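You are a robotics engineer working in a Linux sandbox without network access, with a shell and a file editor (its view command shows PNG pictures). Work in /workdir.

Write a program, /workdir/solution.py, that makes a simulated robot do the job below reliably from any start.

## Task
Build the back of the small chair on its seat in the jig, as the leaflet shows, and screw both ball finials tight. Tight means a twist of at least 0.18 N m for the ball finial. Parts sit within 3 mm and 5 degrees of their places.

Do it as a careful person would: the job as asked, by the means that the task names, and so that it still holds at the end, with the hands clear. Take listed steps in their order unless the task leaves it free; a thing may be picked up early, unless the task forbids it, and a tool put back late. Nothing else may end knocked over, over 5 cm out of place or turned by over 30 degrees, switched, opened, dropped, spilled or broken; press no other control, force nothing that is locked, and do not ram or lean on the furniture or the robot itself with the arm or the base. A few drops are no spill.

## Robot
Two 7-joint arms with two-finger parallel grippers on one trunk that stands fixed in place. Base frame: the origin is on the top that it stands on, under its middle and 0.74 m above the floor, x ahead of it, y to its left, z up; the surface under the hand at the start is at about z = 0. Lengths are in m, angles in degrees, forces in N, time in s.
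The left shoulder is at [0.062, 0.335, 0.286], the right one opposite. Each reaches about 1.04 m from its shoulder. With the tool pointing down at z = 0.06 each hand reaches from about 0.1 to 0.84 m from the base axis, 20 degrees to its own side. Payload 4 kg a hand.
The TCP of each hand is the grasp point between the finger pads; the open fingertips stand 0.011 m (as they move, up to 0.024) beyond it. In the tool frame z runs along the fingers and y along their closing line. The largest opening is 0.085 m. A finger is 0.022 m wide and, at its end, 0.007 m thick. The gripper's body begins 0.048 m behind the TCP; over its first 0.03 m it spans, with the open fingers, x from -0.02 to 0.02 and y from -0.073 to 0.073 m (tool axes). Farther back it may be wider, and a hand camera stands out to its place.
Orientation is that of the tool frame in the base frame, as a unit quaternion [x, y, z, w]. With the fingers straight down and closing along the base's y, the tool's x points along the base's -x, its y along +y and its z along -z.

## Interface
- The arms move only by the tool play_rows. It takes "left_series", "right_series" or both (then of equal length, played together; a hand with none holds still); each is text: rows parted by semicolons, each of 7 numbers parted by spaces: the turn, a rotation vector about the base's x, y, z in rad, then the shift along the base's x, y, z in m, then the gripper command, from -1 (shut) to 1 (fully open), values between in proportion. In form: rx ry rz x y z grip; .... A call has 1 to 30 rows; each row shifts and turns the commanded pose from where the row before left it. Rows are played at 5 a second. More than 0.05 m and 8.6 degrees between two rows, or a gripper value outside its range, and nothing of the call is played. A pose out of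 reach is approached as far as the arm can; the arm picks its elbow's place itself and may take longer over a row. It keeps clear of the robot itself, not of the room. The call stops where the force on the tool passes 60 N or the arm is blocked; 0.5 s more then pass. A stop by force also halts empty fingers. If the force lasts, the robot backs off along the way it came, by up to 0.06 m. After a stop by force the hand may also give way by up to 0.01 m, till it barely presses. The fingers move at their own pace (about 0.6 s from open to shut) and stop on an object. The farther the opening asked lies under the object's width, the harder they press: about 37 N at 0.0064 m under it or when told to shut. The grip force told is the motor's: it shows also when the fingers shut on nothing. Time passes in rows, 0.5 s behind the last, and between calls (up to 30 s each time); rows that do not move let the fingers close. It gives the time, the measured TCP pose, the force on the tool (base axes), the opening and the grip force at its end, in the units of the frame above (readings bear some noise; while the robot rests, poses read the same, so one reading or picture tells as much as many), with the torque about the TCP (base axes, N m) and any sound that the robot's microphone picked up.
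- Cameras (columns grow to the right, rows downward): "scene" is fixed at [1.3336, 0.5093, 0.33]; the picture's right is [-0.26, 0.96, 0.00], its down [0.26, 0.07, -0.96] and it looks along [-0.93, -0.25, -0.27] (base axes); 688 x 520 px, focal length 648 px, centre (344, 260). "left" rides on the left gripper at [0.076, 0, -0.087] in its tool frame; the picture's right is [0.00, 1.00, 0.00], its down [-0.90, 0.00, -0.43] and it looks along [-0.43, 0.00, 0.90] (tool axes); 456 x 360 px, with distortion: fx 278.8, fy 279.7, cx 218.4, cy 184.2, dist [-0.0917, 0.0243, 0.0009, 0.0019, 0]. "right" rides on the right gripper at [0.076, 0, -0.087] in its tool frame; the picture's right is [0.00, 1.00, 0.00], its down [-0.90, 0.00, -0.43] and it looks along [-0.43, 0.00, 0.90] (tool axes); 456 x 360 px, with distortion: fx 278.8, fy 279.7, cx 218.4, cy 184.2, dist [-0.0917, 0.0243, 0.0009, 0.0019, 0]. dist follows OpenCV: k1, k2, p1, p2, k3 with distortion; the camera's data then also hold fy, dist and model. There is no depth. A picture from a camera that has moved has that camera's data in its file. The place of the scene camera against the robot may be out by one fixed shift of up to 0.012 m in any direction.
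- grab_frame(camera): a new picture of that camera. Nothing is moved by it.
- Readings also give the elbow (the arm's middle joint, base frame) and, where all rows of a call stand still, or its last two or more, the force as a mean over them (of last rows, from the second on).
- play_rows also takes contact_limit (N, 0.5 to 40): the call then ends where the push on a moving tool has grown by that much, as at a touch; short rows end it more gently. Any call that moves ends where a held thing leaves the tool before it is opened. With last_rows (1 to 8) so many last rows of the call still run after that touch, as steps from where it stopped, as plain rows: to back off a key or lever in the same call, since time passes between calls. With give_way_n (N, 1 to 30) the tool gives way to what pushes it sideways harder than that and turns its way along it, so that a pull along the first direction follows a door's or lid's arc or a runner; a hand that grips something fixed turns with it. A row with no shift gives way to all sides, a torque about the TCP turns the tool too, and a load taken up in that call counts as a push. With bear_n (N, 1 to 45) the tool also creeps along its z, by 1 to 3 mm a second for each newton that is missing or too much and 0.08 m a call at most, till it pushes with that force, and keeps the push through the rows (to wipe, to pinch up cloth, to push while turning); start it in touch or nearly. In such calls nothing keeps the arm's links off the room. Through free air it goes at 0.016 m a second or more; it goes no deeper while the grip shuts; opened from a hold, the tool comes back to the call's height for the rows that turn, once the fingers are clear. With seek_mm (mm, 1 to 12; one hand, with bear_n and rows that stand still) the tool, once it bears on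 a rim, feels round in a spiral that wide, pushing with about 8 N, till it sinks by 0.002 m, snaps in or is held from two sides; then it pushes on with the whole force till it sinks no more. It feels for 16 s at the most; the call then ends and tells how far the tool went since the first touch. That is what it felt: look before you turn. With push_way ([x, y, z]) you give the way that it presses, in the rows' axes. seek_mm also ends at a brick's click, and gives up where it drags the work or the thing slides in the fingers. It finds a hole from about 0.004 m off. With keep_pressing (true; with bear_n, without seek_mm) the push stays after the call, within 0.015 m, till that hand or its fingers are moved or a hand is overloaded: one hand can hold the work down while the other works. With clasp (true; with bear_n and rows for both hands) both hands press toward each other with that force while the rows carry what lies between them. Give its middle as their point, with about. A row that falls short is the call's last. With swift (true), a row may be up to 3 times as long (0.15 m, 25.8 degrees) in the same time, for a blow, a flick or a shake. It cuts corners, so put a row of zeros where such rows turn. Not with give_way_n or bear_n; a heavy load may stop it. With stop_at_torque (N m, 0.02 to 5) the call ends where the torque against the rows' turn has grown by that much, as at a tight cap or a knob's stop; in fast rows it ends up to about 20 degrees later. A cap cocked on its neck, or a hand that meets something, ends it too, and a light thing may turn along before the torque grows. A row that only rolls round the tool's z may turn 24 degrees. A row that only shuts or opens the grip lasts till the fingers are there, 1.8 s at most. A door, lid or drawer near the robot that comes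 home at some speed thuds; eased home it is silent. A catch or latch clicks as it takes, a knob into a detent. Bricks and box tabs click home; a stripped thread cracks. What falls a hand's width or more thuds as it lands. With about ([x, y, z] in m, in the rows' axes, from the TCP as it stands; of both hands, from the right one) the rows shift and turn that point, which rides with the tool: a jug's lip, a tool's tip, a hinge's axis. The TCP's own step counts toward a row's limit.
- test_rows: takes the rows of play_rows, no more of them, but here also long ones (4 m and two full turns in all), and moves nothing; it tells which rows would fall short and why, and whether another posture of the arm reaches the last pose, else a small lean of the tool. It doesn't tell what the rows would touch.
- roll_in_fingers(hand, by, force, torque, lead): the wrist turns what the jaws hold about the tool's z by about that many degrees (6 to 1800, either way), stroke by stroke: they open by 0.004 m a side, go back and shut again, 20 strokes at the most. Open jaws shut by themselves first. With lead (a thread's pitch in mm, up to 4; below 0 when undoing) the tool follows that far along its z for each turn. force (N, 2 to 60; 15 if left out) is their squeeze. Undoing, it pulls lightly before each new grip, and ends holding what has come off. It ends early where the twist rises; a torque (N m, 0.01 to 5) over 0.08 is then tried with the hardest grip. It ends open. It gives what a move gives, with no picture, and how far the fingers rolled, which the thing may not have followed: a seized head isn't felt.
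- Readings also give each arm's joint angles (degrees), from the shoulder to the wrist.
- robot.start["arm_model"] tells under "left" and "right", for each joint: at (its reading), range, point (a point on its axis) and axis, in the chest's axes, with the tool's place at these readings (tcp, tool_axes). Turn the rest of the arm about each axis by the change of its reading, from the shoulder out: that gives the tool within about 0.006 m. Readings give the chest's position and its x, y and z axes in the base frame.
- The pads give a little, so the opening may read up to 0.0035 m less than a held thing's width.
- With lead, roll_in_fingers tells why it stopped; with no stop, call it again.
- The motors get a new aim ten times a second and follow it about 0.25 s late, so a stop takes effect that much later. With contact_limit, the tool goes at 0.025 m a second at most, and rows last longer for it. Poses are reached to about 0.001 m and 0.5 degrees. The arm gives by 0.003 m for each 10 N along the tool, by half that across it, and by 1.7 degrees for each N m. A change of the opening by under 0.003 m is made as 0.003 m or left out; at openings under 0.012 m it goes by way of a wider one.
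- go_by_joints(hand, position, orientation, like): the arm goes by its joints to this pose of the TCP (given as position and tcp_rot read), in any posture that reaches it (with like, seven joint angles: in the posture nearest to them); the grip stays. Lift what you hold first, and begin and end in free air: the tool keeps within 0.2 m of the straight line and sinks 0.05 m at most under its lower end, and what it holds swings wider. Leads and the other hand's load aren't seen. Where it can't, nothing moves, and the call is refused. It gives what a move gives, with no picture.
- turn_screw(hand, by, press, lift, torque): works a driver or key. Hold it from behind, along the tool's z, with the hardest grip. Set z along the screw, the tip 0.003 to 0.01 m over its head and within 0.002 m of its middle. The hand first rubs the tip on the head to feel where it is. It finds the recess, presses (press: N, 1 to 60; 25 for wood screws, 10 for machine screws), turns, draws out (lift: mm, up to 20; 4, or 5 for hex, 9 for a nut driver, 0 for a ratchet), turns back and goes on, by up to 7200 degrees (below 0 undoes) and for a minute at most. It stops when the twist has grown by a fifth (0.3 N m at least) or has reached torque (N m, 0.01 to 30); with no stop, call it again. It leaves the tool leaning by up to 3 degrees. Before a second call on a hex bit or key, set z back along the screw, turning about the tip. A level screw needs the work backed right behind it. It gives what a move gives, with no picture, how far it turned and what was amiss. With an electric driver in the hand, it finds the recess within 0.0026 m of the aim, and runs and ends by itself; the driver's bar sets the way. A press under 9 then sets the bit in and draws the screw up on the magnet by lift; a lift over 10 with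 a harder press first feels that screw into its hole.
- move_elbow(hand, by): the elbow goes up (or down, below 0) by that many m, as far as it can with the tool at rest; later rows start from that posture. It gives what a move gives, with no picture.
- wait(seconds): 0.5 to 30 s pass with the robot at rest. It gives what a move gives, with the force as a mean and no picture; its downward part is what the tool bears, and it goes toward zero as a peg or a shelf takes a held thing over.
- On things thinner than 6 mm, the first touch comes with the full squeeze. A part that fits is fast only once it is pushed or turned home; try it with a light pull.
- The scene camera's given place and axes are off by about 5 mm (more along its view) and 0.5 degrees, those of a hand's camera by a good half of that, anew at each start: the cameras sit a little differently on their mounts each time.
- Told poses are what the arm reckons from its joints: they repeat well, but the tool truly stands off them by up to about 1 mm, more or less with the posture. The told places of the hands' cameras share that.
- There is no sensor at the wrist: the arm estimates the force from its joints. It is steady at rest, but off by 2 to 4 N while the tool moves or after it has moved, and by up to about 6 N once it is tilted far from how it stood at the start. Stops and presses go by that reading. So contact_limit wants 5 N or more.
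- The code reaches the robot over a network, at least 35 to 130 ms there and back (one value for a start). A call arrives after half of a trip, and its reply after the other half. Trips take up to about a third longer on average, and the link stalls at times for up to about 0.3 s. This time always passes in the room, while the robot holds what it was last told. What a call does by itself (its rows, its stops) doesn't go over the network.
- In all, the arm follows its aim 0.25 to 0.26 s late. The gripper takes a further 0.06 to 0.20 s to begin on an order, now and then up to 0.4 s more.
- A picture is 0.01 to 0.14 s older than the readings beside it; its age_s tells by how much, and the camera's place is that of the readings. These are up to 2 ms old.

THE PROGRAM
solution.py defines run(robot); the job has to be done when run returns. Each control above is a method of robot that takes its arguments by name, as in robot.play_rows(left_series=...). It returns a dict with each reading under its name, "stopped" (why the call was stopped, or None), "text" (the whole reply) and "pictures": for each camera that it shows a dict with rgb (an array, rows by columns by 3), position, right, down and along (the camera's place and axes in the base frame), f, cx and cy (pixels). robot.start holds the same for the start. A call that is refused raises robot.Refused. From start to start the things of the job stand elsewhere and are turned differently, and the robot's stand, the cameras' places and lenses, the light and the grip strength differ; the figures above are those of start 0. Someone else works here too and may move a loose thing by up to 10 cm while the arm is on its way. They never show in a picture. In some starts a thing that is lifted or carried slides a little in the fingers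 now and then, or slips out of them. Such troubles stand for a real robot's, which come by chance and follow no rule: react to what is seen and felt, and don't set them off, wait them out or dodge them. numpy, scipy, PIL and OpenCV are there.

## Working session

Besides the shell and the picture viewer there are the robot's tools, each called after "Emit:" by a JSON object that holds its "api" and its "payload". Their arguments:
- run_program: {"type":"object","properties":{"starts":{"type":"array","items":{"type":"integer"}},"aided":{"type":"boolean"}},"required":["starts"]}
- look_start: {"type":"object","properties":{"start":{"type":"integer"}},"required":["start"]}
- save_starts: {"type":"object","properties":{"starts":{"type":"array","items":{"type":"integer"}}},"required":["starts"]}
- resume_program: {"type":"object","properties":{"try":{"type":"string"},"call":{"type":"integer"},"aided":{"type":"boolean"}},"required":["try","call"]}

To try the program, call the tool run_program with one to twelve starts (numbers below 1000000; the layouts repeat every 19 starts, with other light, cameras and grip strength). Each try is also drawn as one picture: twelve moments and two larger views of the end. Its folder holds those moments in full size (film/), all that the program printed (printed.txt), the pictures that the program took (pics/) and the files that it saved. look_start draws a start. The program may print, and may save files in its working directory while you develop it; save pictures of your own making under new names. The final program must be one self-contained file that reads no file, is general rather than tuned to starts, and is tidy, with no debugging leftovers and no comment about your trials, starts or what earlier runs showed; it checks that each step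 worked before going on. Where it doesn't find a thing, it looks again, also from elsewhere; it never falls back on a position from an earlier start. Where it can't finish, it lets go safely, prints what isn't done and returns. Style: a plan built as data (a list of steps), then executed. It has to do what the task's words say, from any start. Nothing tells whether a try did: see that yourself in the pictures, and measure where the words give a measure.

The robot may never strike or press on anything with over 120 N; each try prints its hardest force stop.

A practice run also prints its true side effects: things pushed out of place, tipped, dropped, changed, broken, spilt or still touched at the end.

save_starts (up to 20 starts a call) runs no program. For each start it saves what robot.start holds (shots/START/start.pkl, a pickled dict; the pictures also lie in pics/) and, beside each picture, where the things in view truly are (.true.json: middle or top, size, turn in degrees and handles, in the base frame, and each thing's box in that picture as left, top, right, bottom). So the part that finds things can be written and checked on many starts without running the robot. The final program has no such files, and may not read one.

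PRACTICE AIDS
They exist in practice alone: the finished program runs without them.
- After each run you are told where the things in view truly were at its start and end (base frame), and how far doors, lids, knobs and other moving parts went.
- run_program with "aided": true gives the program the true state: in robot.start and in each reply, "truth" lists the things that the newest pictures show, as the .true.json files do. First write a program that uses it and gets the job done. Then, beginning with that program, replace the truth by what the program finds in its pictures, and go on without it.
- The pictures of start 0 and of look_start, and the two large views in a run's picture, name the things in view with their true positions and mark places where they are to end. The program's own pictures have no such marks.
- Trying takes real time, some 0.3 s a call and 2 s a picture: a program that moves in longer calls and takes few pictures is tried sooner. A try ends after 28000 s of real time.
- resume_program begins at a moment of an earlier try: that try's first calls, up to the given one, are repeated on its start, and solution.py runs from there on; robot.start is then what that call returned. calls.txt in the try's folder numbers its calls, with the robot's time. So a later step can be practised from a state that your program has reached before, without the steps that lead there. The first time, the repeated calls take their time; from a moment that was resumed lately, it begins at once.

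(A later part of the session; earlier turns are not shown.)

```bash
cd /workdir; cat src/50_find.py src/60_grasp.py
```

```text
# -------------------------------------------------------------------------------- finding

def lattice(middle, half, heights, cell):
    steps = np.arange(-half, half, cell)
    return np.stack(np.meshgrid(middle[0] + steps, middle[1] + steps, heights, indexing="ij"), -1)


def votes(views, rate, points):
    """How the views rate the pixels of these points, summed. A hand has no vote."""
    total = np.zeros(points.shape[:-1], np.float32)
    for view in views:
        pixels, inside = view.project(points)
        columns, rows = np.round(pixels[inside]).astype(int).T
        total[inside] += (rate(view) * ~view.mask(view.hands, 3))[rows, columns]
    return total


def find_table(views):
    """The space over the table, which is the hull of the largest blue patch."""
    views[0].mount.cast = np.percentile([view.warmth for view in views], 10) + 0.185
    views[0].mount.dusk = np.median(np.concatenate([view.light[view.blue] for view in views])) + 0.15
    points = lattice(np.mean([view.pose[:3, 3] for view in views], axis=0), 1.0, [0.0], 0.01)[:, :, 0]
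    blue = votes(views, lambda view: 1.5 * view.blue - 0.5, points) > 0
    labels, _ = ndimage.label(ndimage.binary_closing(blue, iterations=2))
    patch = points[labels == 1 + np.argmax(np.bincount(labels.ravel(), minlength=2)[1:])] / MM
    if len(patch) < 100:
        raise Setback("the table is not in view")
    return Solid([np.vstack([patch - 50 * Z, patch + 300 * Z])], spacing=1000)


def find_footprint(views, solid, height, shows, table, depth=np.inf):
    """The pose at which a solid's footprint, up to this depth behind its front, stands out best from the table."""
    cell, half = 5 * MM, solid.high[:2]
    points = lattice(table.middle, max(table.high - table.middle), [height], cell)[:, :, 0]
    seen = np.clip(votes(views, lambda view: 1.0 * shows(view) - view.blue, points), -1, 1)
    seen *= table.within(points.reshape(-1, 3), 0).reshape(seen.shape)
    around = lattice((0, 0), cell * round(np.hypot(*half) / cell + 6), [0.0], cell)[:, :, 0]
    best = (-np.inf, None)
    for yaw in range(0, 360, 2):
        local = carry(turn(Z, -yaw), around)[..., :2]
        beyond = np.where(local[..., 1] + half[1] < depth, (np.abs(local) - half).max(-1), np.inf)
        core, rim = (beyond < 0) & (beyond > -0.04), (beyond > 0) & (beyond < 0.02)
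        match = cv2.filter2D(seen, -1, core / core.sum() - rim / rim.sum(), borderType=cv2.BORDER_CONSTANT)
        x, y, _ = points[np.unravel_index(np.argmax(match), match.shape)]
        best = max(best, (match.max(), shift(x, y) @ turn(Z, yaw)), key=lambda option: option[0])
    return best[1]


def find_lumps(views, kind, points, table, things):
    """Clouds of the points at which the views agree on unknown wood of this kind's colour, the largest first."""
    def shows(view):
        return view.dark_wood if kind.dark else view.wood & ~view.dark_wood

    alike = [(solid, pose) for solid, pose in things if solid is LEAFLET or solid in (DARK if kind.dark else LIGHT)]
    rating = votes(views, lambda view: shows(view) & ~view.mask(alike, 3), points)
    filled = rating > 1.2
    spots, rating = points[filled], rating[filled]
    for view in views:
        rating -= 1.5 * votes([view], lambda _: ~shows(view), spots) * ~covered(view.pose[:3, 3], spots, things)
    filled[filled] = (rating > 1.2) & table.within(spots, -5 * MM) & ~inside(things, spots, 0)
    labels, count = ndimage.label(ndimage.binary_dilation(filled))
    lumps = [points[filled & (labels == label)] for label in range(1, count + 1)]
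    return sorted((lump for lump in lumps if len(lump) > 8), key=len, reverse=True)[:8]


def ridge_rating(view, kind, jig, things):
    """A function that tells for rods, given by their ends, how much warmer they show than what is beside them."""
    tint = cv2.GaussianBlur(view.warmth - 0.5 * view.redness + 0.1 * view.light, (0, 0), 1.2)
    known = (view.mask([thing for thing in things if thing[0] in LIGHT and thing[0] is not JIG], 2)
             | view.mask([(JIG, jig)], 2) & ~view.mask([(SEAT_FACE, jig)], -2))
    weight = np.where(known, 0.55, 1) * ~view.mask([*view.hands, *(each for each in things if each[0] is LEAFLET)], 2)
    weight[[0, -1]] = weight[:, [0, -1]] = 0
    wood, corner = view.wood, (view.width - 1, view.height - 1)

    def rate(rods):
        first, last = view.project(rods)[0].swapaxes(0, 1)
        scale = view.lens[0, 0] / np.maximum(carry(inverse(view.pose), rods.mean(1))[:, 2], 0.1)
        aside = unit(last - first) @ [[0, 1], [-1, 0]] * (0.7 * kind.thickness * scale + 1)[:, None]
        line = np.linspace(first, last, 17)[1::2]
        on, left, right = (tuple(np.clip(np.round(line + side * aside).astype(int), 0, corner).T[::-1])
                           for side in (0, 1, -1))
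        ridge = np.where(wood[on], np.clip((tint[on] - np.maximum(tint[left], tint[right])) / 0.04, -0.6, 1), -2)
        return (ridge * weight[on]).mean(1) * np.linalg.norm(last - first, axis=1) / (scale * kind.length)

    return rate


def find_rods(views, kind, spot, jig, things):
    """The ends of a long light part that lies or leans near a spot, even on wood: the best of many draws."""
    ratings = [ridge_rating(view, kind, jig, things) for view in views]
    floors = RANDOM.choice([0, 12, 24, SEAT_TOP, SEAT_TOP, 80, 91], (800000, 1)) * MM
    feet = (spot + RANDOM.uniform(-0.27, 0.27, (len(floors), 3))) * (1, 1, 0) + floors * Z
    feet = feet[inside(things, feet, 2 * MM)] + kind.thickness / 2 * Z
    ways = RANDOM.normal(size=feet.shape)
    ways[:, 2] = np.abs(ways[:, 2]) * RANDOM.choice([0, 0.2, 0.7, 3], len(ways))
    for kept, jitter in ((1500, 5 * MM), (300, 3 * MM), (100, 1.5 * MM), (10, 0)):
        rods = np.stack([feet, feet + kind.length * unit(ways)], 1)
        for share in (0.1, 0.5, 0.9):
            rods = rods[~inside(things, (1 - share, share) @ rods, 0)]
        rods = rods[np.argsort(-sum(rate(rods) for rate in ratings))]
        distinct = np.unique(np.round(rods.mean(1) / (0.04 - 6 * jitter)), axis=0, return_index=True)[1]
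        rods = rods[np.sort(distinct)[:kept]]
        feet, tops = np.repeat(rods, 30000 // kept, axis=0).swapaxes(0, 1)
        ways = tops - feet + 2 * jitter * RANDOM.normal(size=feet.shape)
        slide = 3 * unit(ways) * RANDOM.normal(size=(len(feet), 1))
        feet = feet + jitter * (RANDOM.normal(size=feet.shape) + slide) * (1, 1, 0)
    return list(rods)


def plausible(kind, found, things):
    """Whether a fit leaves the part's middle outside of all that is known."""
    core = carry(found.pose, np.linspace(*kind.ends, 11)[3:8])
    return not inside(things, core, -MM).any()


def likenesses(kind, pose):
    """The poses that take up much the same room: rolled about the long axis, or end for end."""
    middle = shift(*kind.solid.middle)
    rolls = [0] if kind.round else range(0, 360, 90) if kind.axis[0] else range(0, 360 // len(kind.alike), 45)
    return [pose @ middle @ turn(X, flip) @ turn(kind.axis, roll) @ inverse(middle)
            for flip in ((0,) if kind.axis[0] else (0, 180)) for roll in rolls]


def poses_in(kind, lump):
    """The poses in which a part of this kind might make up a lump."""
    middle = lump.mean(0)
    along = np.linalg.svd(lump - middle, full_matrices=False)[2][0]
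    low, high = np.percentile((lump - middle) @ along, (0.5, 99.5))
    spare = kind.length - (high - low)
    if not -0.05 < spare < 0.6 * kind.length:
        return []
    if kind is FINIAL:
        lines = [(middle, direction) for direction in (Z, *map(heading, range(0, 180, 30)))]
    else:
        slides = (0, -spare / 2, spare / 2) if abs(spare) > 0.015 else (0,)
        lines = [(middle + along * ((low + high) / 2 + slide), along) for slide in slides]
    poses = []
    for centre, direction in lines:
        level = np.cross(Z + 0.01 * X, direction)
        pose = frame(direction, np.cross(direction, level), centre) if kind.axis[0] else frame(level, direction, centre)
        poses += likenesses(kind, pose @ shift(*-kind.solid.middle))
    return poses


def bedded(kind, pose):
    """The nearest pose in which a part lies on the table or the seat: flat on a side, if it nearly does."""
    sides = kind.beds @ pose[:3, :3].T
    tip = np.cross(sides[np.argmin(sides[:, 2])], -Z)
    middle = shift(*carry(pose, kind.solid.middle))
    flat = middle @ turn(tip * (np.linalg.norm(tip) < 0.06)) @ inverse(middle) @ pose
    lowest = carry(flat, kind.solid.corners)[:, 2].min()
    return raised(flat, min(-lowest, SEAT_TOP * MM - lowest, key=abs))


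def merit(found):
    return found.count * (found.quality - 0.45)


def best_fit(views, solid, guesses, slack, others, about=None, reaches=(9, 6, 4, 3, 2, 2)):
    return max((fit(views, solid, guess, slack, others, about, reaches) for guess in guesses),
               key=merit, default=Fit(None, 0.0, 0))


# --------------------------------------------------------------------------------- grasps

HOVER = 0.045  # how far over its grasp a hand stops for a last look

# Where on the pads a part is taken (in mm aside of their middle and behind their tips), and the cost of that.
PAD_SPOTS = [(0, 12, 0), (0, 7, 0.4), (-4, 8, 0.5), (4, 8, 0.5), (0, 4, 1), (-7, 4, 1.5), (7, 4, 1.5),
             (0, 2.5, 1.5), (-9.3, 1.9, 2.5), (9.3, 1.9, 2.5)]

Grasp = namedtuple("Grasp", "pose width cost")  # the tool's pose in the part's frame
Hold = namedtuple("Hold", "cost grasp pose opening lead")  # a grasp as it is used on a part at this pose


@lru_cache(maxsize=None)
def grasps(kind):
    found = []
    for grip, side, tilt in itertools.product(kind.grips, (1, -1), range(0, 360, 15)):
        along = carry(turn(grip.across, tilt), X if grip.across[2] else Z)
        pose = frame(np.cross(side * grip.across, along), along, np.multiply(grip.point, MM))
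        found += [Grasp(pose @ place(-x, 0, bite - fingertip(grip.width)), round(grip.width), grip.cost + cost)
                  for x, bite, cost in PAD_SPOTS]
    return found


@lru_cache(maxsize=None)
def closes(kind, index):
    """Whether the pads alone touch the part in this grasp."""
    grasp = grasps(kind)[index]
    return Room([(kind.solid, shift())]).clear(gripper(grasp.width + 3), grasp.pose, 0)


class Stand:
    """The ways in which a hand, coming straight down, can hold a part at this pose.

    lead tells how far the part has to be lifted from there to be out of its hole, or off its posts.
    Poses of the tool near the shunned ones cost more.
    """

    def __init__(self, hand, kind, pose, things, shunned):
        room = Room(things)
        lead = next((rise for rise in range(250) if room.clear(kind.solid, raised(pose, rise * MM), -0.3 * MM)), 0)
        self.kind, self.lead = kind, lead * MM * (lead > 2)
        self.room = Room([*things, (kind.solid, pose)])
        self.poses = pose @ np.array(kind.alike)
        self.tools = self.poses[:, None] @ np.array([grasp.pose for grasp in grasps(kind)])
        tilt = np.degrees(np.arccos(np.clip(-self.tools[..., 2, 2], -1, 1)))
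        lean = np.degrees(np.arcsin(np.clip(np.abs(self.tools[..., 2, 1]), 0, 1)))
        fair = (tilt < 62) & (lean < 25)
        ease = np.minimum(*(hand.ease(raised(self.tools[fair], height)) for height in (0, self.lead + HOVER)))
        self.costs = np.full(tilt.shape, np.inf)
        self.costs[fair] = np.where(ease > 0, np.clip(1 - ease / 25, 0, 1), np.inf)
        self.costs += (tilt / 30) ** 2 + (lean / 8) ** 2 + [grasp.cost / 2 for grasp in grasps(kind)]
        if kind is POST and self.lead:  # only its square block keeps it from rolling out of line with its hole
            self.costs[:, [grasp.width < 20 for grasp in grasps(kind)]] = np.inf
        for tool in shunned:
            self.costs += 5 * ((np.linalg.norm(self.tools[..., :3, 3] - tool[:3, 3], axis=-1) < 0.02)
                               & ((self.tools[..., :3, :3] * tool[:3, :3]).sum((-1, -2)) > 2.8))
        self.holds = {}

    def free(self, tool, width, opening, margin):
        shut = tool @ place(0, 0, fingertip(width) - fingertip(opening))
        return all(self.room.clear(gripper(opening), pose, margin) for pose in
                   [shut] + [raised(tool, height) for height in (0.012, 0.025, 0.05, 0.08, 0.12, 0.16, 0.2)])

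    def use(self, which, index):
        """The hold that a grasp gives on the part in one of its like turns, or None."""
        if (which, index) not in self.holds:
            grasp, tool, hold = grasps(self.kind)[index], self.tools[which, index], None
            wide, narrow = min(grasp.width + 22, OPEN), grasp.width + 9
            if closes(self.kind, index) and self.free(tool, grasp.width, narrow, 1.4 * MM):
                roomy = self.free(tool, grasp.width, wide, 1.4 * MM)
                ample = roomy and self.room.clear(gripper(wide), raised(tool, 6 * MM), 6 * MM)
                hold = Hold(self.costs[which, index] + 2 - roomy - ample, grasp, self.poses[which],
                            wide if roomy else narrow, self.lead)
            self.holds[which, index] = hold
        return self.holds[which, index]

    def hold(self, index, before=None):
        """The best use of a grasp here, or None. Turning the part from its pose before costs a little."""
        turning = np.zeros(len(self.poses))
        if before is not None:
            turning = (3 - (self.poses[:, :3, :3] * before[:3, :3]).sum((1, 2))) / 3
        bounds, best = self.costs[:, index] + turning, None
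        for which in np.argsort(bounds):
            if bounds[which] >= (best.cost if best else np.inf):
                break
            hold = self.use(which, index)
            if hold and (not best or hold.cost + turning[which] < best.cost):
                best = hold._replace(cost=hold.cost + turning[which])
        return best

    def ranked(self):
        """The holds that can be had here, the likeliest first."""
        bounds = self.costs.min(0)
        return filter(None, map(self.hold, np.argsort(bounds)[:np.isfinite(bounds).sum()]))


Route = namedtuple("Route", "cost take give")
NO_ROUTE = Route(np.inf, None, None)


def route(start, goal, limit=np.inf):
    """The best grasp that serves at both stands, if it costs less than limit."""
    bounds, best = start.costs.min(0) + goal.costs.min(0), NO_ROUTE
    for index in np.argsort(bounds):
        if bounds[index] >= min(best.cost, limit):
            break
        take = start.hold(index)
        give = take and goal.hold(index, take.pose)
        if give and take.cost + give.cost < min(best.cost, limit):
            best = Route(take.cost + give.cost, take, give)
    return best


def lowest(solid, pose):
    """The middle of the lowest face, edge or corner of a solid."""
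    corners = carry(pose, solid.corners)
    return corners[corners[:, 2] < corners[:, 2].min() + 0.5 * MM].mean(0)


def laid_flat(kind, pose):
    """The turn in which a part lies on the long side that is lowest now."""
    sides = [sign * axis for axis in np.eye(3) for sign in (1, -1) if not axis @ kind.axis]
    up = max(sides, key=lambda side: pose[2, :3] @ side)
    return inverse(frame(kind.axis, up, (0, 0, 0)))


def meetings(giver, taker, first, second, spots):
    """Poses of a part at which both hands hold it in these grasps from above, the easiest first."""
    slant = inverse(frame(X + Y, -(first.pose[:3, 2] + second.pose[:3, 2]), (0, 0, 0)))
    poses = np.array([shift(*spot) @ yaw @ slant for spot in spots for yaw in half_turns(24)])
    ease = np.min([hand.ease(poses @ grasp.pose @ shift(z=-back)) for back in (0, 0.07)
                   for hand, grasp in ((giver, first), (taker, second))], axis=0)
    return poses[np.argsort(-ease)[:np.count_nonzero(ease > 5)]]
```

```bash
cd /workdir; sed -n 1,330p src/70_cell.py
```

```text
# ------------------------------------------------------------------------------- the work

# Where a part may be laid down for a new grasp, in mm in the jig's frame.
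ON_SEAT = (0, -40, SEAT_TOP)
LAY_BYS = [(290, 0, 0), (290, 100, 0), (380, 0, 0), (0, 260, 0), ON_SEAT]

# Where a part is tried when it misses its hole: in mm across and along the closing line, the likeliest first.
# The second round tries the gaps of the first.
PECKS = [sorted(itertools.product(across, along), key=lambda at: math.hypot(at[0], 1.4 * at[1]))
         for across, along in (((0, 2.5, -2.5, 5, -5), (0, 2.5, -2.5)), ((1.25, -1.25, 3.75, -3.75),) * 2)]
ON_RIM = (0, 5.5)  # where it surely misses
SHALLOW = 0.03  # the holes are no deeper than this; the posts are taller
FINE = 1.5 * MM  # rows this short end a touch before a part slips in the fingers


class Part:
    """A part, at rest or in a hand. local is its pose in the tool frame while it is held."""

    def __init__(self, kind, pose, sure=False):
        self.kind, self.hand, self.local, self.built = kind, None, None, False
        self.misses = 0  # how often in a row it was looked for in vain
        self.leave(pose, sure)

    @property
    def pose(self):
        return self.hand.pose @ self.local if self.hand else self.rest

    def join(self, hand, local):
        self.hand, self.local, hand.load = hand, local, self

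    def leave(self, pose, sure=False):
        """It rests here now; if that isn't sure, it is looked at before it is touched."""
        if self.kind.round and abs(pose[2, 2]) < 0.95:
            pose = frame(np.cross(Z, pose[:3, 2]), pose[:3, 2], pose[:3, 3])
        if self.hand:
            self.hand.load = None
        self.hand, self.rest, self.sure, self.lost_at = None, pose, sure, None

    def lose(self):
        spot = carry(self.pose, self.kind.solid.middle)
        self.leave(self.rest)
        self.lost_at = spot

    def off(self, goal):
        """How far it is from a goal: sideways, upward (at its worse end) and in angle."""
        goal = min(goal @ np.array(self.kind.alike), key=lambda pose: apart(pose, self.pose)[1])
        miss = carry(self.pose, self.kind.ends) - carry(goal, self.kind.ends)
        angle = math.degrees(math.acos(min(self.pose[2, 2], 1))) if self.kind.round else apart(goal, self.pose)[1]
        return np.linalg.norm(miss.mean(0)[:2]), miss[np.argmax(np.abs(miss[:, 2])), 2], angle

    def sits(self, goal, thread=0.0):
        """Whether it is in its place, or has no more than its thread to go."""
        sideways, upward, angle = self.off(goal)
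        return (sideways < (4.5 if thread else 3) * MM and angle < (12 if thread else 5)
                and -4.5 * MM < upward < 2.5 * MM + thread)


class Cell:
    """The robot and what it knows of its table."""

    def __init__(self, robot):
        self.robot, readings = robot, dict(robot.start)
        self.hands = self.left, self.right = [Hand(robot, readings, side) for side in ("left", "right")]
        self.body = [(TABLE, shift()), (MAST, shift()), *((COLUMN, shift(*hand.shoulder[:2])) for hand in self.hands)]
        self.fixtures, self.parts, self.shunned, self.unknown = [], [], [], [(UNKNOWN, shift())]
        self.table = self.jig = self.rack = self.lookout = self.taken = None
        self.wayside = shift(*self.right.shoulder[:2] + (0.34, -0.12), 0.4) @ turn(Z, -20) @ turn(X, 180)

    def things(self, *without):
        return [*self.body, *self.fixtures, *((part.kind.solid, part.pose) for part in self.parts
                                              if part not in without and part.lost_at is None)]

    def room(self, hand):
        other = self.right if hand is self.left else self.left
        return Room([*self.things(hand.load), *self.unknown, (other.solid, other.pose)])

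    def stand(self, hand, part, pose, *extra):
        return Stand(hand, part.kind, pose, [*self.things(part), (ROUND_MAST, shift()), *extra], self.shunned)

    def travel(self, hand, *goals):
        """Bring a hand to the first goal that it can reach. If need be, the right arm makes way."""
        def arrives(doglegs):
            room = self.room(hand)
            return any(hand.go(goal, room, doglegs) for goal in goals)

        if abs(hand.read("joint angles")[2]) > 45 and not hand.load:
            hand.unwind(self.room(hand))
        if arrives(False):
            return
        if hand is self.left and not self.right.load and apart(self.right.pose, self.wayside)[0] > 0.01:
            self.travel(self.right, self.wayside)
            if arrives(False):
                return
        if arrives(True):
            return
        hand.unwind(self.room(hand))
        if not (arrives(False) or arrives(True)):
            raise Setback(f"the {hand.side} hand finds no free way")

    # ------------------------------------------------------------------------ looking

    def look(self, hand):
        picture = hand.call("grab_frame", camera=hand.side)["pictures"][hand.side]
        return View(picture, hand.mount, hand.pose, [(each.solid, each.pose) for each in self.hands])

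    def look_round(self, hand, points, distance, count, sought=None):
        views, whim = [], 0.4 * bool(sought and sought.misses)
        for _ in range(count):
            self.travel(hand, *hand.viewpoints(points, distance, self.room(hand), self.things(sought), views, whim)[:8])
            views.append(self.look(hand))
        return views

    def scan(self):
        """Pictures of all that the left arm reaches: from an outer arc, then straight down from an inner."""
        self.travel(self.right, self.wayside)
        foot = self.left.shoulder * (1, 1, 0)
        eyes = [frame(heading(bearing - 90), 0.18 * heading(bearing) - Z, foot + 0.76 * heading(bearing) + 0.46 * Z)
                for bearing in (-12, 6, 24)]
        eyes += [frame(heading(bearing), -Z, foot + 0.48 * heading(bearing) + 0.54 * Z)
                 for bearing in range(38, -89, -21)]
        views = []
        for eye in eyes:
            self.travel(self.left, eye @ inverse(CAMERA))
            views.append(self.look(self.left))
        return views

    def survey(self):
        """Find the jig, the rack, the leaflet and the parts, and learn how the cameras sit."""
        self.fixtures, self.parts, self.unknown = [], [], [(UNKNOWN, shift())]
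        views = self.scan()
        self.table = find_table(views)
        jig = find_footprint(views, JIG, 0.02, lambda view: view.wood, self.table)
        jig = best_fit(views, JIG, jig @ np.array(half_turns(4)), (10, 10, 0, 0, 0, 3), []).pose
        views += self.look_round(self.left, carry(jig, JIG.corners) + 0.03 * Z, 0.42, 4)
        jig = calibrate(views, jig, (5, 5, 0, 0, 0, 1))
        if jig.quality < 0.55:
            raise Setback("the jig with the seat is not to be seen")
        self.jig = jig.pose
        self.fixtures.append((JIG, self.jig))
        self.find_rack(views)
        leaflet = find_footprint(views, LEAFLET, 0.0, lambda view: view.white, self.table, depth=0.04)
        self.fixtures.append((LEAFLET, fit(views, LEAFLET, leaflet, (10, 10, 0, 0, 0, 2), self.things()).pose))
        points = lattice(self.table.middle, max(self.table.high - self.table.middle), (0.008, 0.016), 4 * MM)
        for kind in (RAIL, CREST, FINIAL, FINIAL):
            found = self.search(views, kind, find_lumps(views, kind, points, self.table, self.things()))
            self.parts.append(Part(kind, found[0].pose if found else self.jig))
            if not found:
                self.parts[-1].lose()
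        self.unknown = []
        self.post_lookout()

    def find_rack(self, views):
        def stocked(rack):
            return sum(merit(fit(views, kind.solid, rack @ pose, (1, 1, 0, 0, 0, 0), reaches=(3,)))
                       for kind, pose in RACK_HOLES)

        rack = find_footprint(views, RACK, 0.024, lambda view: view.white, self.table)
        found = max((fit(views, RACK, rack @ quarter, (10, 10, 0, 0, 0, 3)) for quarter in half_turns(4)),
                    key=lambda each: stocked(each.pose))
        self.parts = [Part(kind, found.pose @ pose, sure=True) for kind, pose in RACK_HOLES]
        found = fit(views, RACK, found.pose, (2, 2, 0, 0, 0, 1), self.things())
        if found.quality < 0.55:
            raise Setback("the rack is not to be seen")
        self.rack = found.pose
        self.fixtures.append((RACK, self.rack))
        for part, (_, pose) in zip(self.parts, RACK_HOLES):
            part.rest = self.rack @ pose

    def post_lookout(self):
        """Find the right hand a place from which it sees the chair's back, and learn how its camera sits."""
        room, back = Room(self.things()), carry(self.jig, (0, 0.095, 0.17))
        for aside in sorted(range(-60, 61, 10), key=abs):
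            sight = unit(self.jig[:3, :3] @ heading(90 + aside) - 0.36 * Z)
            self.lookout = frame(np.cross(Z, sight), sight, back - 0.4 * sight) @ turn(X, -8) @ inverse(CAMERA)
            if self.right.ease(self.lookout) > 18 and self.right.passes(room, [self.lookout], 0.03):
                break
        else:
            raise Setback("the right hand has no place to watch from")
        self.stand_back()
        views = self.look_round(self.right, carry(self.jig, JIG.corners) + 0.03 * Z, 0.36, 2)
        self.travel(self.right, self.lookout)
        views.append(self.look(self.right))
        if calibrate(views, self.jig, [0] * 6).quality < 0.5:
            raise Setback("the right camera does not see the jig")

    def search(self, views, kind, clouds, guesses=()):
        """Fits of a part of this kind to clouds of points and to guessed poses, the best first."""
        found = [best_fit(views, kind.solid, poses, [10] * 6, self.things())
                 for poses in [[guess] for guess in guesses] + [poses_in(kind, cloud) for cloud in clouds]]
        return sorted((each for each in found if each.quality > 0.53 and merit(each) > 12
                       and plausible(kind, each, self.things())), key=merit, reverse=True)

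    def confirm(self, part, goal):
        """Look closely at where a part is thought to be. Tells whether it is there."""
        kind, solid = part.kind, part.kind.solid
        points = carry(part.pose, solid.skin[::len(solid.skin) // 40])
        views = self.look_round(self.left, points, 0.17 + 0.4 * kind.length, 3, part)
        found = best_fit(views, solid, likenesses(kind, part.pose), [6] * 3 + [10] * 3, self.things(part))
        enough = 0.45 if Part(kind, found.pose).sits(goal) else max(0.65 - 0.03 * part.misses, 0.48)
        if not (found.quality > enough and found.count > 0.6 * kind.length / solid.spacing
                and plausible(kind, found, self.things(part))):
            part.misses += 1
            part.lose()
            return False
        part.leave(found.pose, sure=True)
        part.misses = 0
        flat = bedded(kind, part.pose)
        if np.abs(carry(flat, solid.corners) - carry(part.pose, solid.corners)).max() < 4 * MM:
            lying = fit(views, solid, flat, (2, 2, 0, 0, 0, 3), self.things(part), shift(*carry(flat, solid.middle)))
            if lying.quality > found.quality - 0.15:
                part.leave(lying.pose, sure=True)
        return True

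    def sightings(self, part, spot):
        """Views and the clouds in them that may be a lost part: round a spot, about the chair, all over the table."""
        kind, views = part.kind, []
        circle = np.array([heading(bearing) for bearing in range(0, 360, 30)])
        back = carry(self.jig, np.array(box(np.linspace(-120, 120, 4), (60, 130), (50, 120))) * MM)
        for targets, distance in ((spot * (1, 1, 0) + 0.03 * Z + 0.13 * circle, 0.4), (back, 0.33)):
            views += self.look_round(self.left, targets, distance, 4, part)
            points = lattice(targets.mean(0), 0.3, np.arange(0.004, 0.29 if kind.dark else 0.16, 0.004), 4 * MM)
            rods = [] if kind.dark else find_rods(views, kind, targets.mean(0), self.jig, self.things())
            yield views, find_lumps(views, kind, points, self.table, self.things()) + rods
        views = self.scan()
        points = lattice(self.table.middle, max(self.table.high - self.table.middle),
                         np.arange(0.005, 0.06, 0.005), 5 * MM)
        yield views, find_lumps(views, kind, points, self.table, self.things())

    def locate(self, part, goal):
        """Find a part, where it was or elsewhere."""
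        self.travel(self.right, self.wayside)
        if part.lost_at is None and self.confirm(part, goal):
            return
        spot, guesses = part.lost_at, [part.rest, goal]
        for views, clouds in self.sightings(part, spot):
            tried = []
            for found in self.search(views, part.kind, clouds, guesses):
                if len(tried) < 2 and all(Part(part.kind, found.pose).off(pose)[0] > 0.02 for pose in tried):
                    tried.append(found.pose)
                    part.leave(found.pose)
                    with suppress(Setback):
                        if self.confirm(part, goal):
                            return
                    part.lost_at = spot
        part.misses += 1
        raise Setback(f"the {part.kind.name} is nowhere to be seen")

    def watch(self, part):
        """See with both cameras whether a part has slid or swung in the fingers, by more than they may err."""
        tool, kind = part.hand.pose, part.kind
        down = unit(tool[:3, :3] @ (-tool[2, :3] * (1, 0, 1)))
        guesses = [shift(*down * slide * MM) @ part.pose for slide in range(-5, 50, 5)]
        views = {hand: self.look(hand) for hand in self.hands}
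        found = best_fit([*views.values()], kind.solid, guesses, (4, 0, 4, 0, 3, 0),
                         self.things(part), tool @ place(0, 0, 12), (6, 4, 3, 2, 2))
        moves = carry(found.pose, kind.ends) - carry(part.pose, kind.ends)
        slide = down * (moves.mean(0) @ down)
        if found.quality > 0.5 and np.linalg.norm(moves - slide, axis=1).max() > 4 * MM:
            part.local = inverse(tool) @ found.pose
        elif found.quality > 0.5 and np.linalg.norm(slide) > 3 * MM:
            part.local = inverse(tool) @ shift(*slide) @ part.pose

    def inspect(self, part, goal, thread=0.0):
        """See where a part is that was left at its goal: at a glance, and closely if there is any doubt."""
        self.travel(self.right, self.lookout)
        guesses = [raised(goal, height * MM) for height in (0, 5, 10)]
        found = best_fit([self.look(self.right), self.look(self.left)], part.kind.solid, guesses,
                         (0.5, 0.5, 4, 0.5, 0.5, 0.5), self.things(part), reaches=(4, 3, 2, 2))
        if found.quality > 0.48:
            part.leave(found.pose, sure=True)
        if not (part.sure and part.sits(goal, thread)):
            self.locate(part, goal)

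    # ----------------------------------------------------------------------- handling

    def withdraw(self, hand):
        """Go straight up till the fingers are free to open, and open them."""
        room = self.room(hand)
        for height in np.arange(0.04, 0.3, 0.02):
            high = hand.lifted(hand.aim, hand.aim[2, 3] + height)
            if room.clear(gripper(OPEN), high, 15 * MM):
                break
        hand.move(high, 0.015)
        hand.jaws(OPEN)

    def shut_on(self, hand, part, hold):
        """Close the fingers on a part. They centre and align it, but for what lies in the pads' plane."""
        miss = inverse(hand.pose) @ hold.pose @ hold.grasp.pose
        hand.jaws(0)
        if not -6.5 < hand.width - hold.grasp.width < 4:
            hand.jaws(hold.opening)
            raise Setback(f"the fingers did not close on the {part.kind.name} as they should")
        return shift(miss[0, 3], 0, miss[2, 3]) @ turn(Y * miss[0, 2]) @ inverse(hold.grasp.pose)

    def reach_for(self, hand, part, hold):
        """Bring the open fingers round a part, after a last look that it is still there."""
        hand.jaws(hold.opening)
        self.travel(hand, raised(hold.pose @ hold.grasp.pose, HOVER))
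        part.sure = False
        found = fit([self.look(hand)], part.kind.solid, hold.pose, (1, 1, 0.3, 0.3, 0.3, 0.3), self.things(part))
        if found.count > 15 and (found.quality < 0.4 or apart(found.pose, hold.pose)[0] > 3.5 * MM):
            raise Setback(f"the {part.kind.name} is no longer where it was")
        tool = hold.pose @ hold.grasp.pose
        hand.settle(raised(tool, HOVER), 12 * MM * Z)
        hand.feel(raised(hand.aim, tool[2, 3] - hand.pose[2, 3]), 8)
        if hand.pose[2, 3] - tool[2, 3] > 3 * MM:
            raise Setback(f"the fingers met something over the {part.kind.name}")

    def pick(self, hand, part, hold):
        self.reach_for(hand, part, hold)
        part.join(hand, self.shut_on(hand, part, hold))
        self.taken = hold
        hand.move(raised(hand.aim, hold.lead + 0.02), 0.008)

    def lower(self, hand, part, hold, aside):
        """Bring a held part down, so far aside of its goal, till it bears. Tells how high it then stands."""
        def height():
            return part.pose[2, 3] - hold.pose[2, 3]

        tool = hold.pose @ inverse(part.local)
        tool[:3, 3] += (aside[0] * np.cross(tool[:3, 1], Z) + aside[1] * tool[:3, 1]) * MM
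        over = hand.lifted(tool, tool[2, 3] + hold.lead + min(height() + 4 * MM, HOVER))
        hand.move(raised(hand.aim, over[2, 3] - hand.aim[2, 3]), 0.008)
        hand.move(over)
        hand.settle(over, part.local[:3, 3])
        hand.feel(raised(hand.aim, -height() - 0.012), *((9, 0.003) if hold.lead > SHALLOW else (6, FINE)))
        if aside is not ON_RIM and 0 < hold.lead < SHALLOW and height() > 1.5 * MM:
            if part.kind is POST:  # held so near its foot, it doesn't swing when it drags
                hand.seek()
            elif height() < hold.lead - 1.2 * MM:
```

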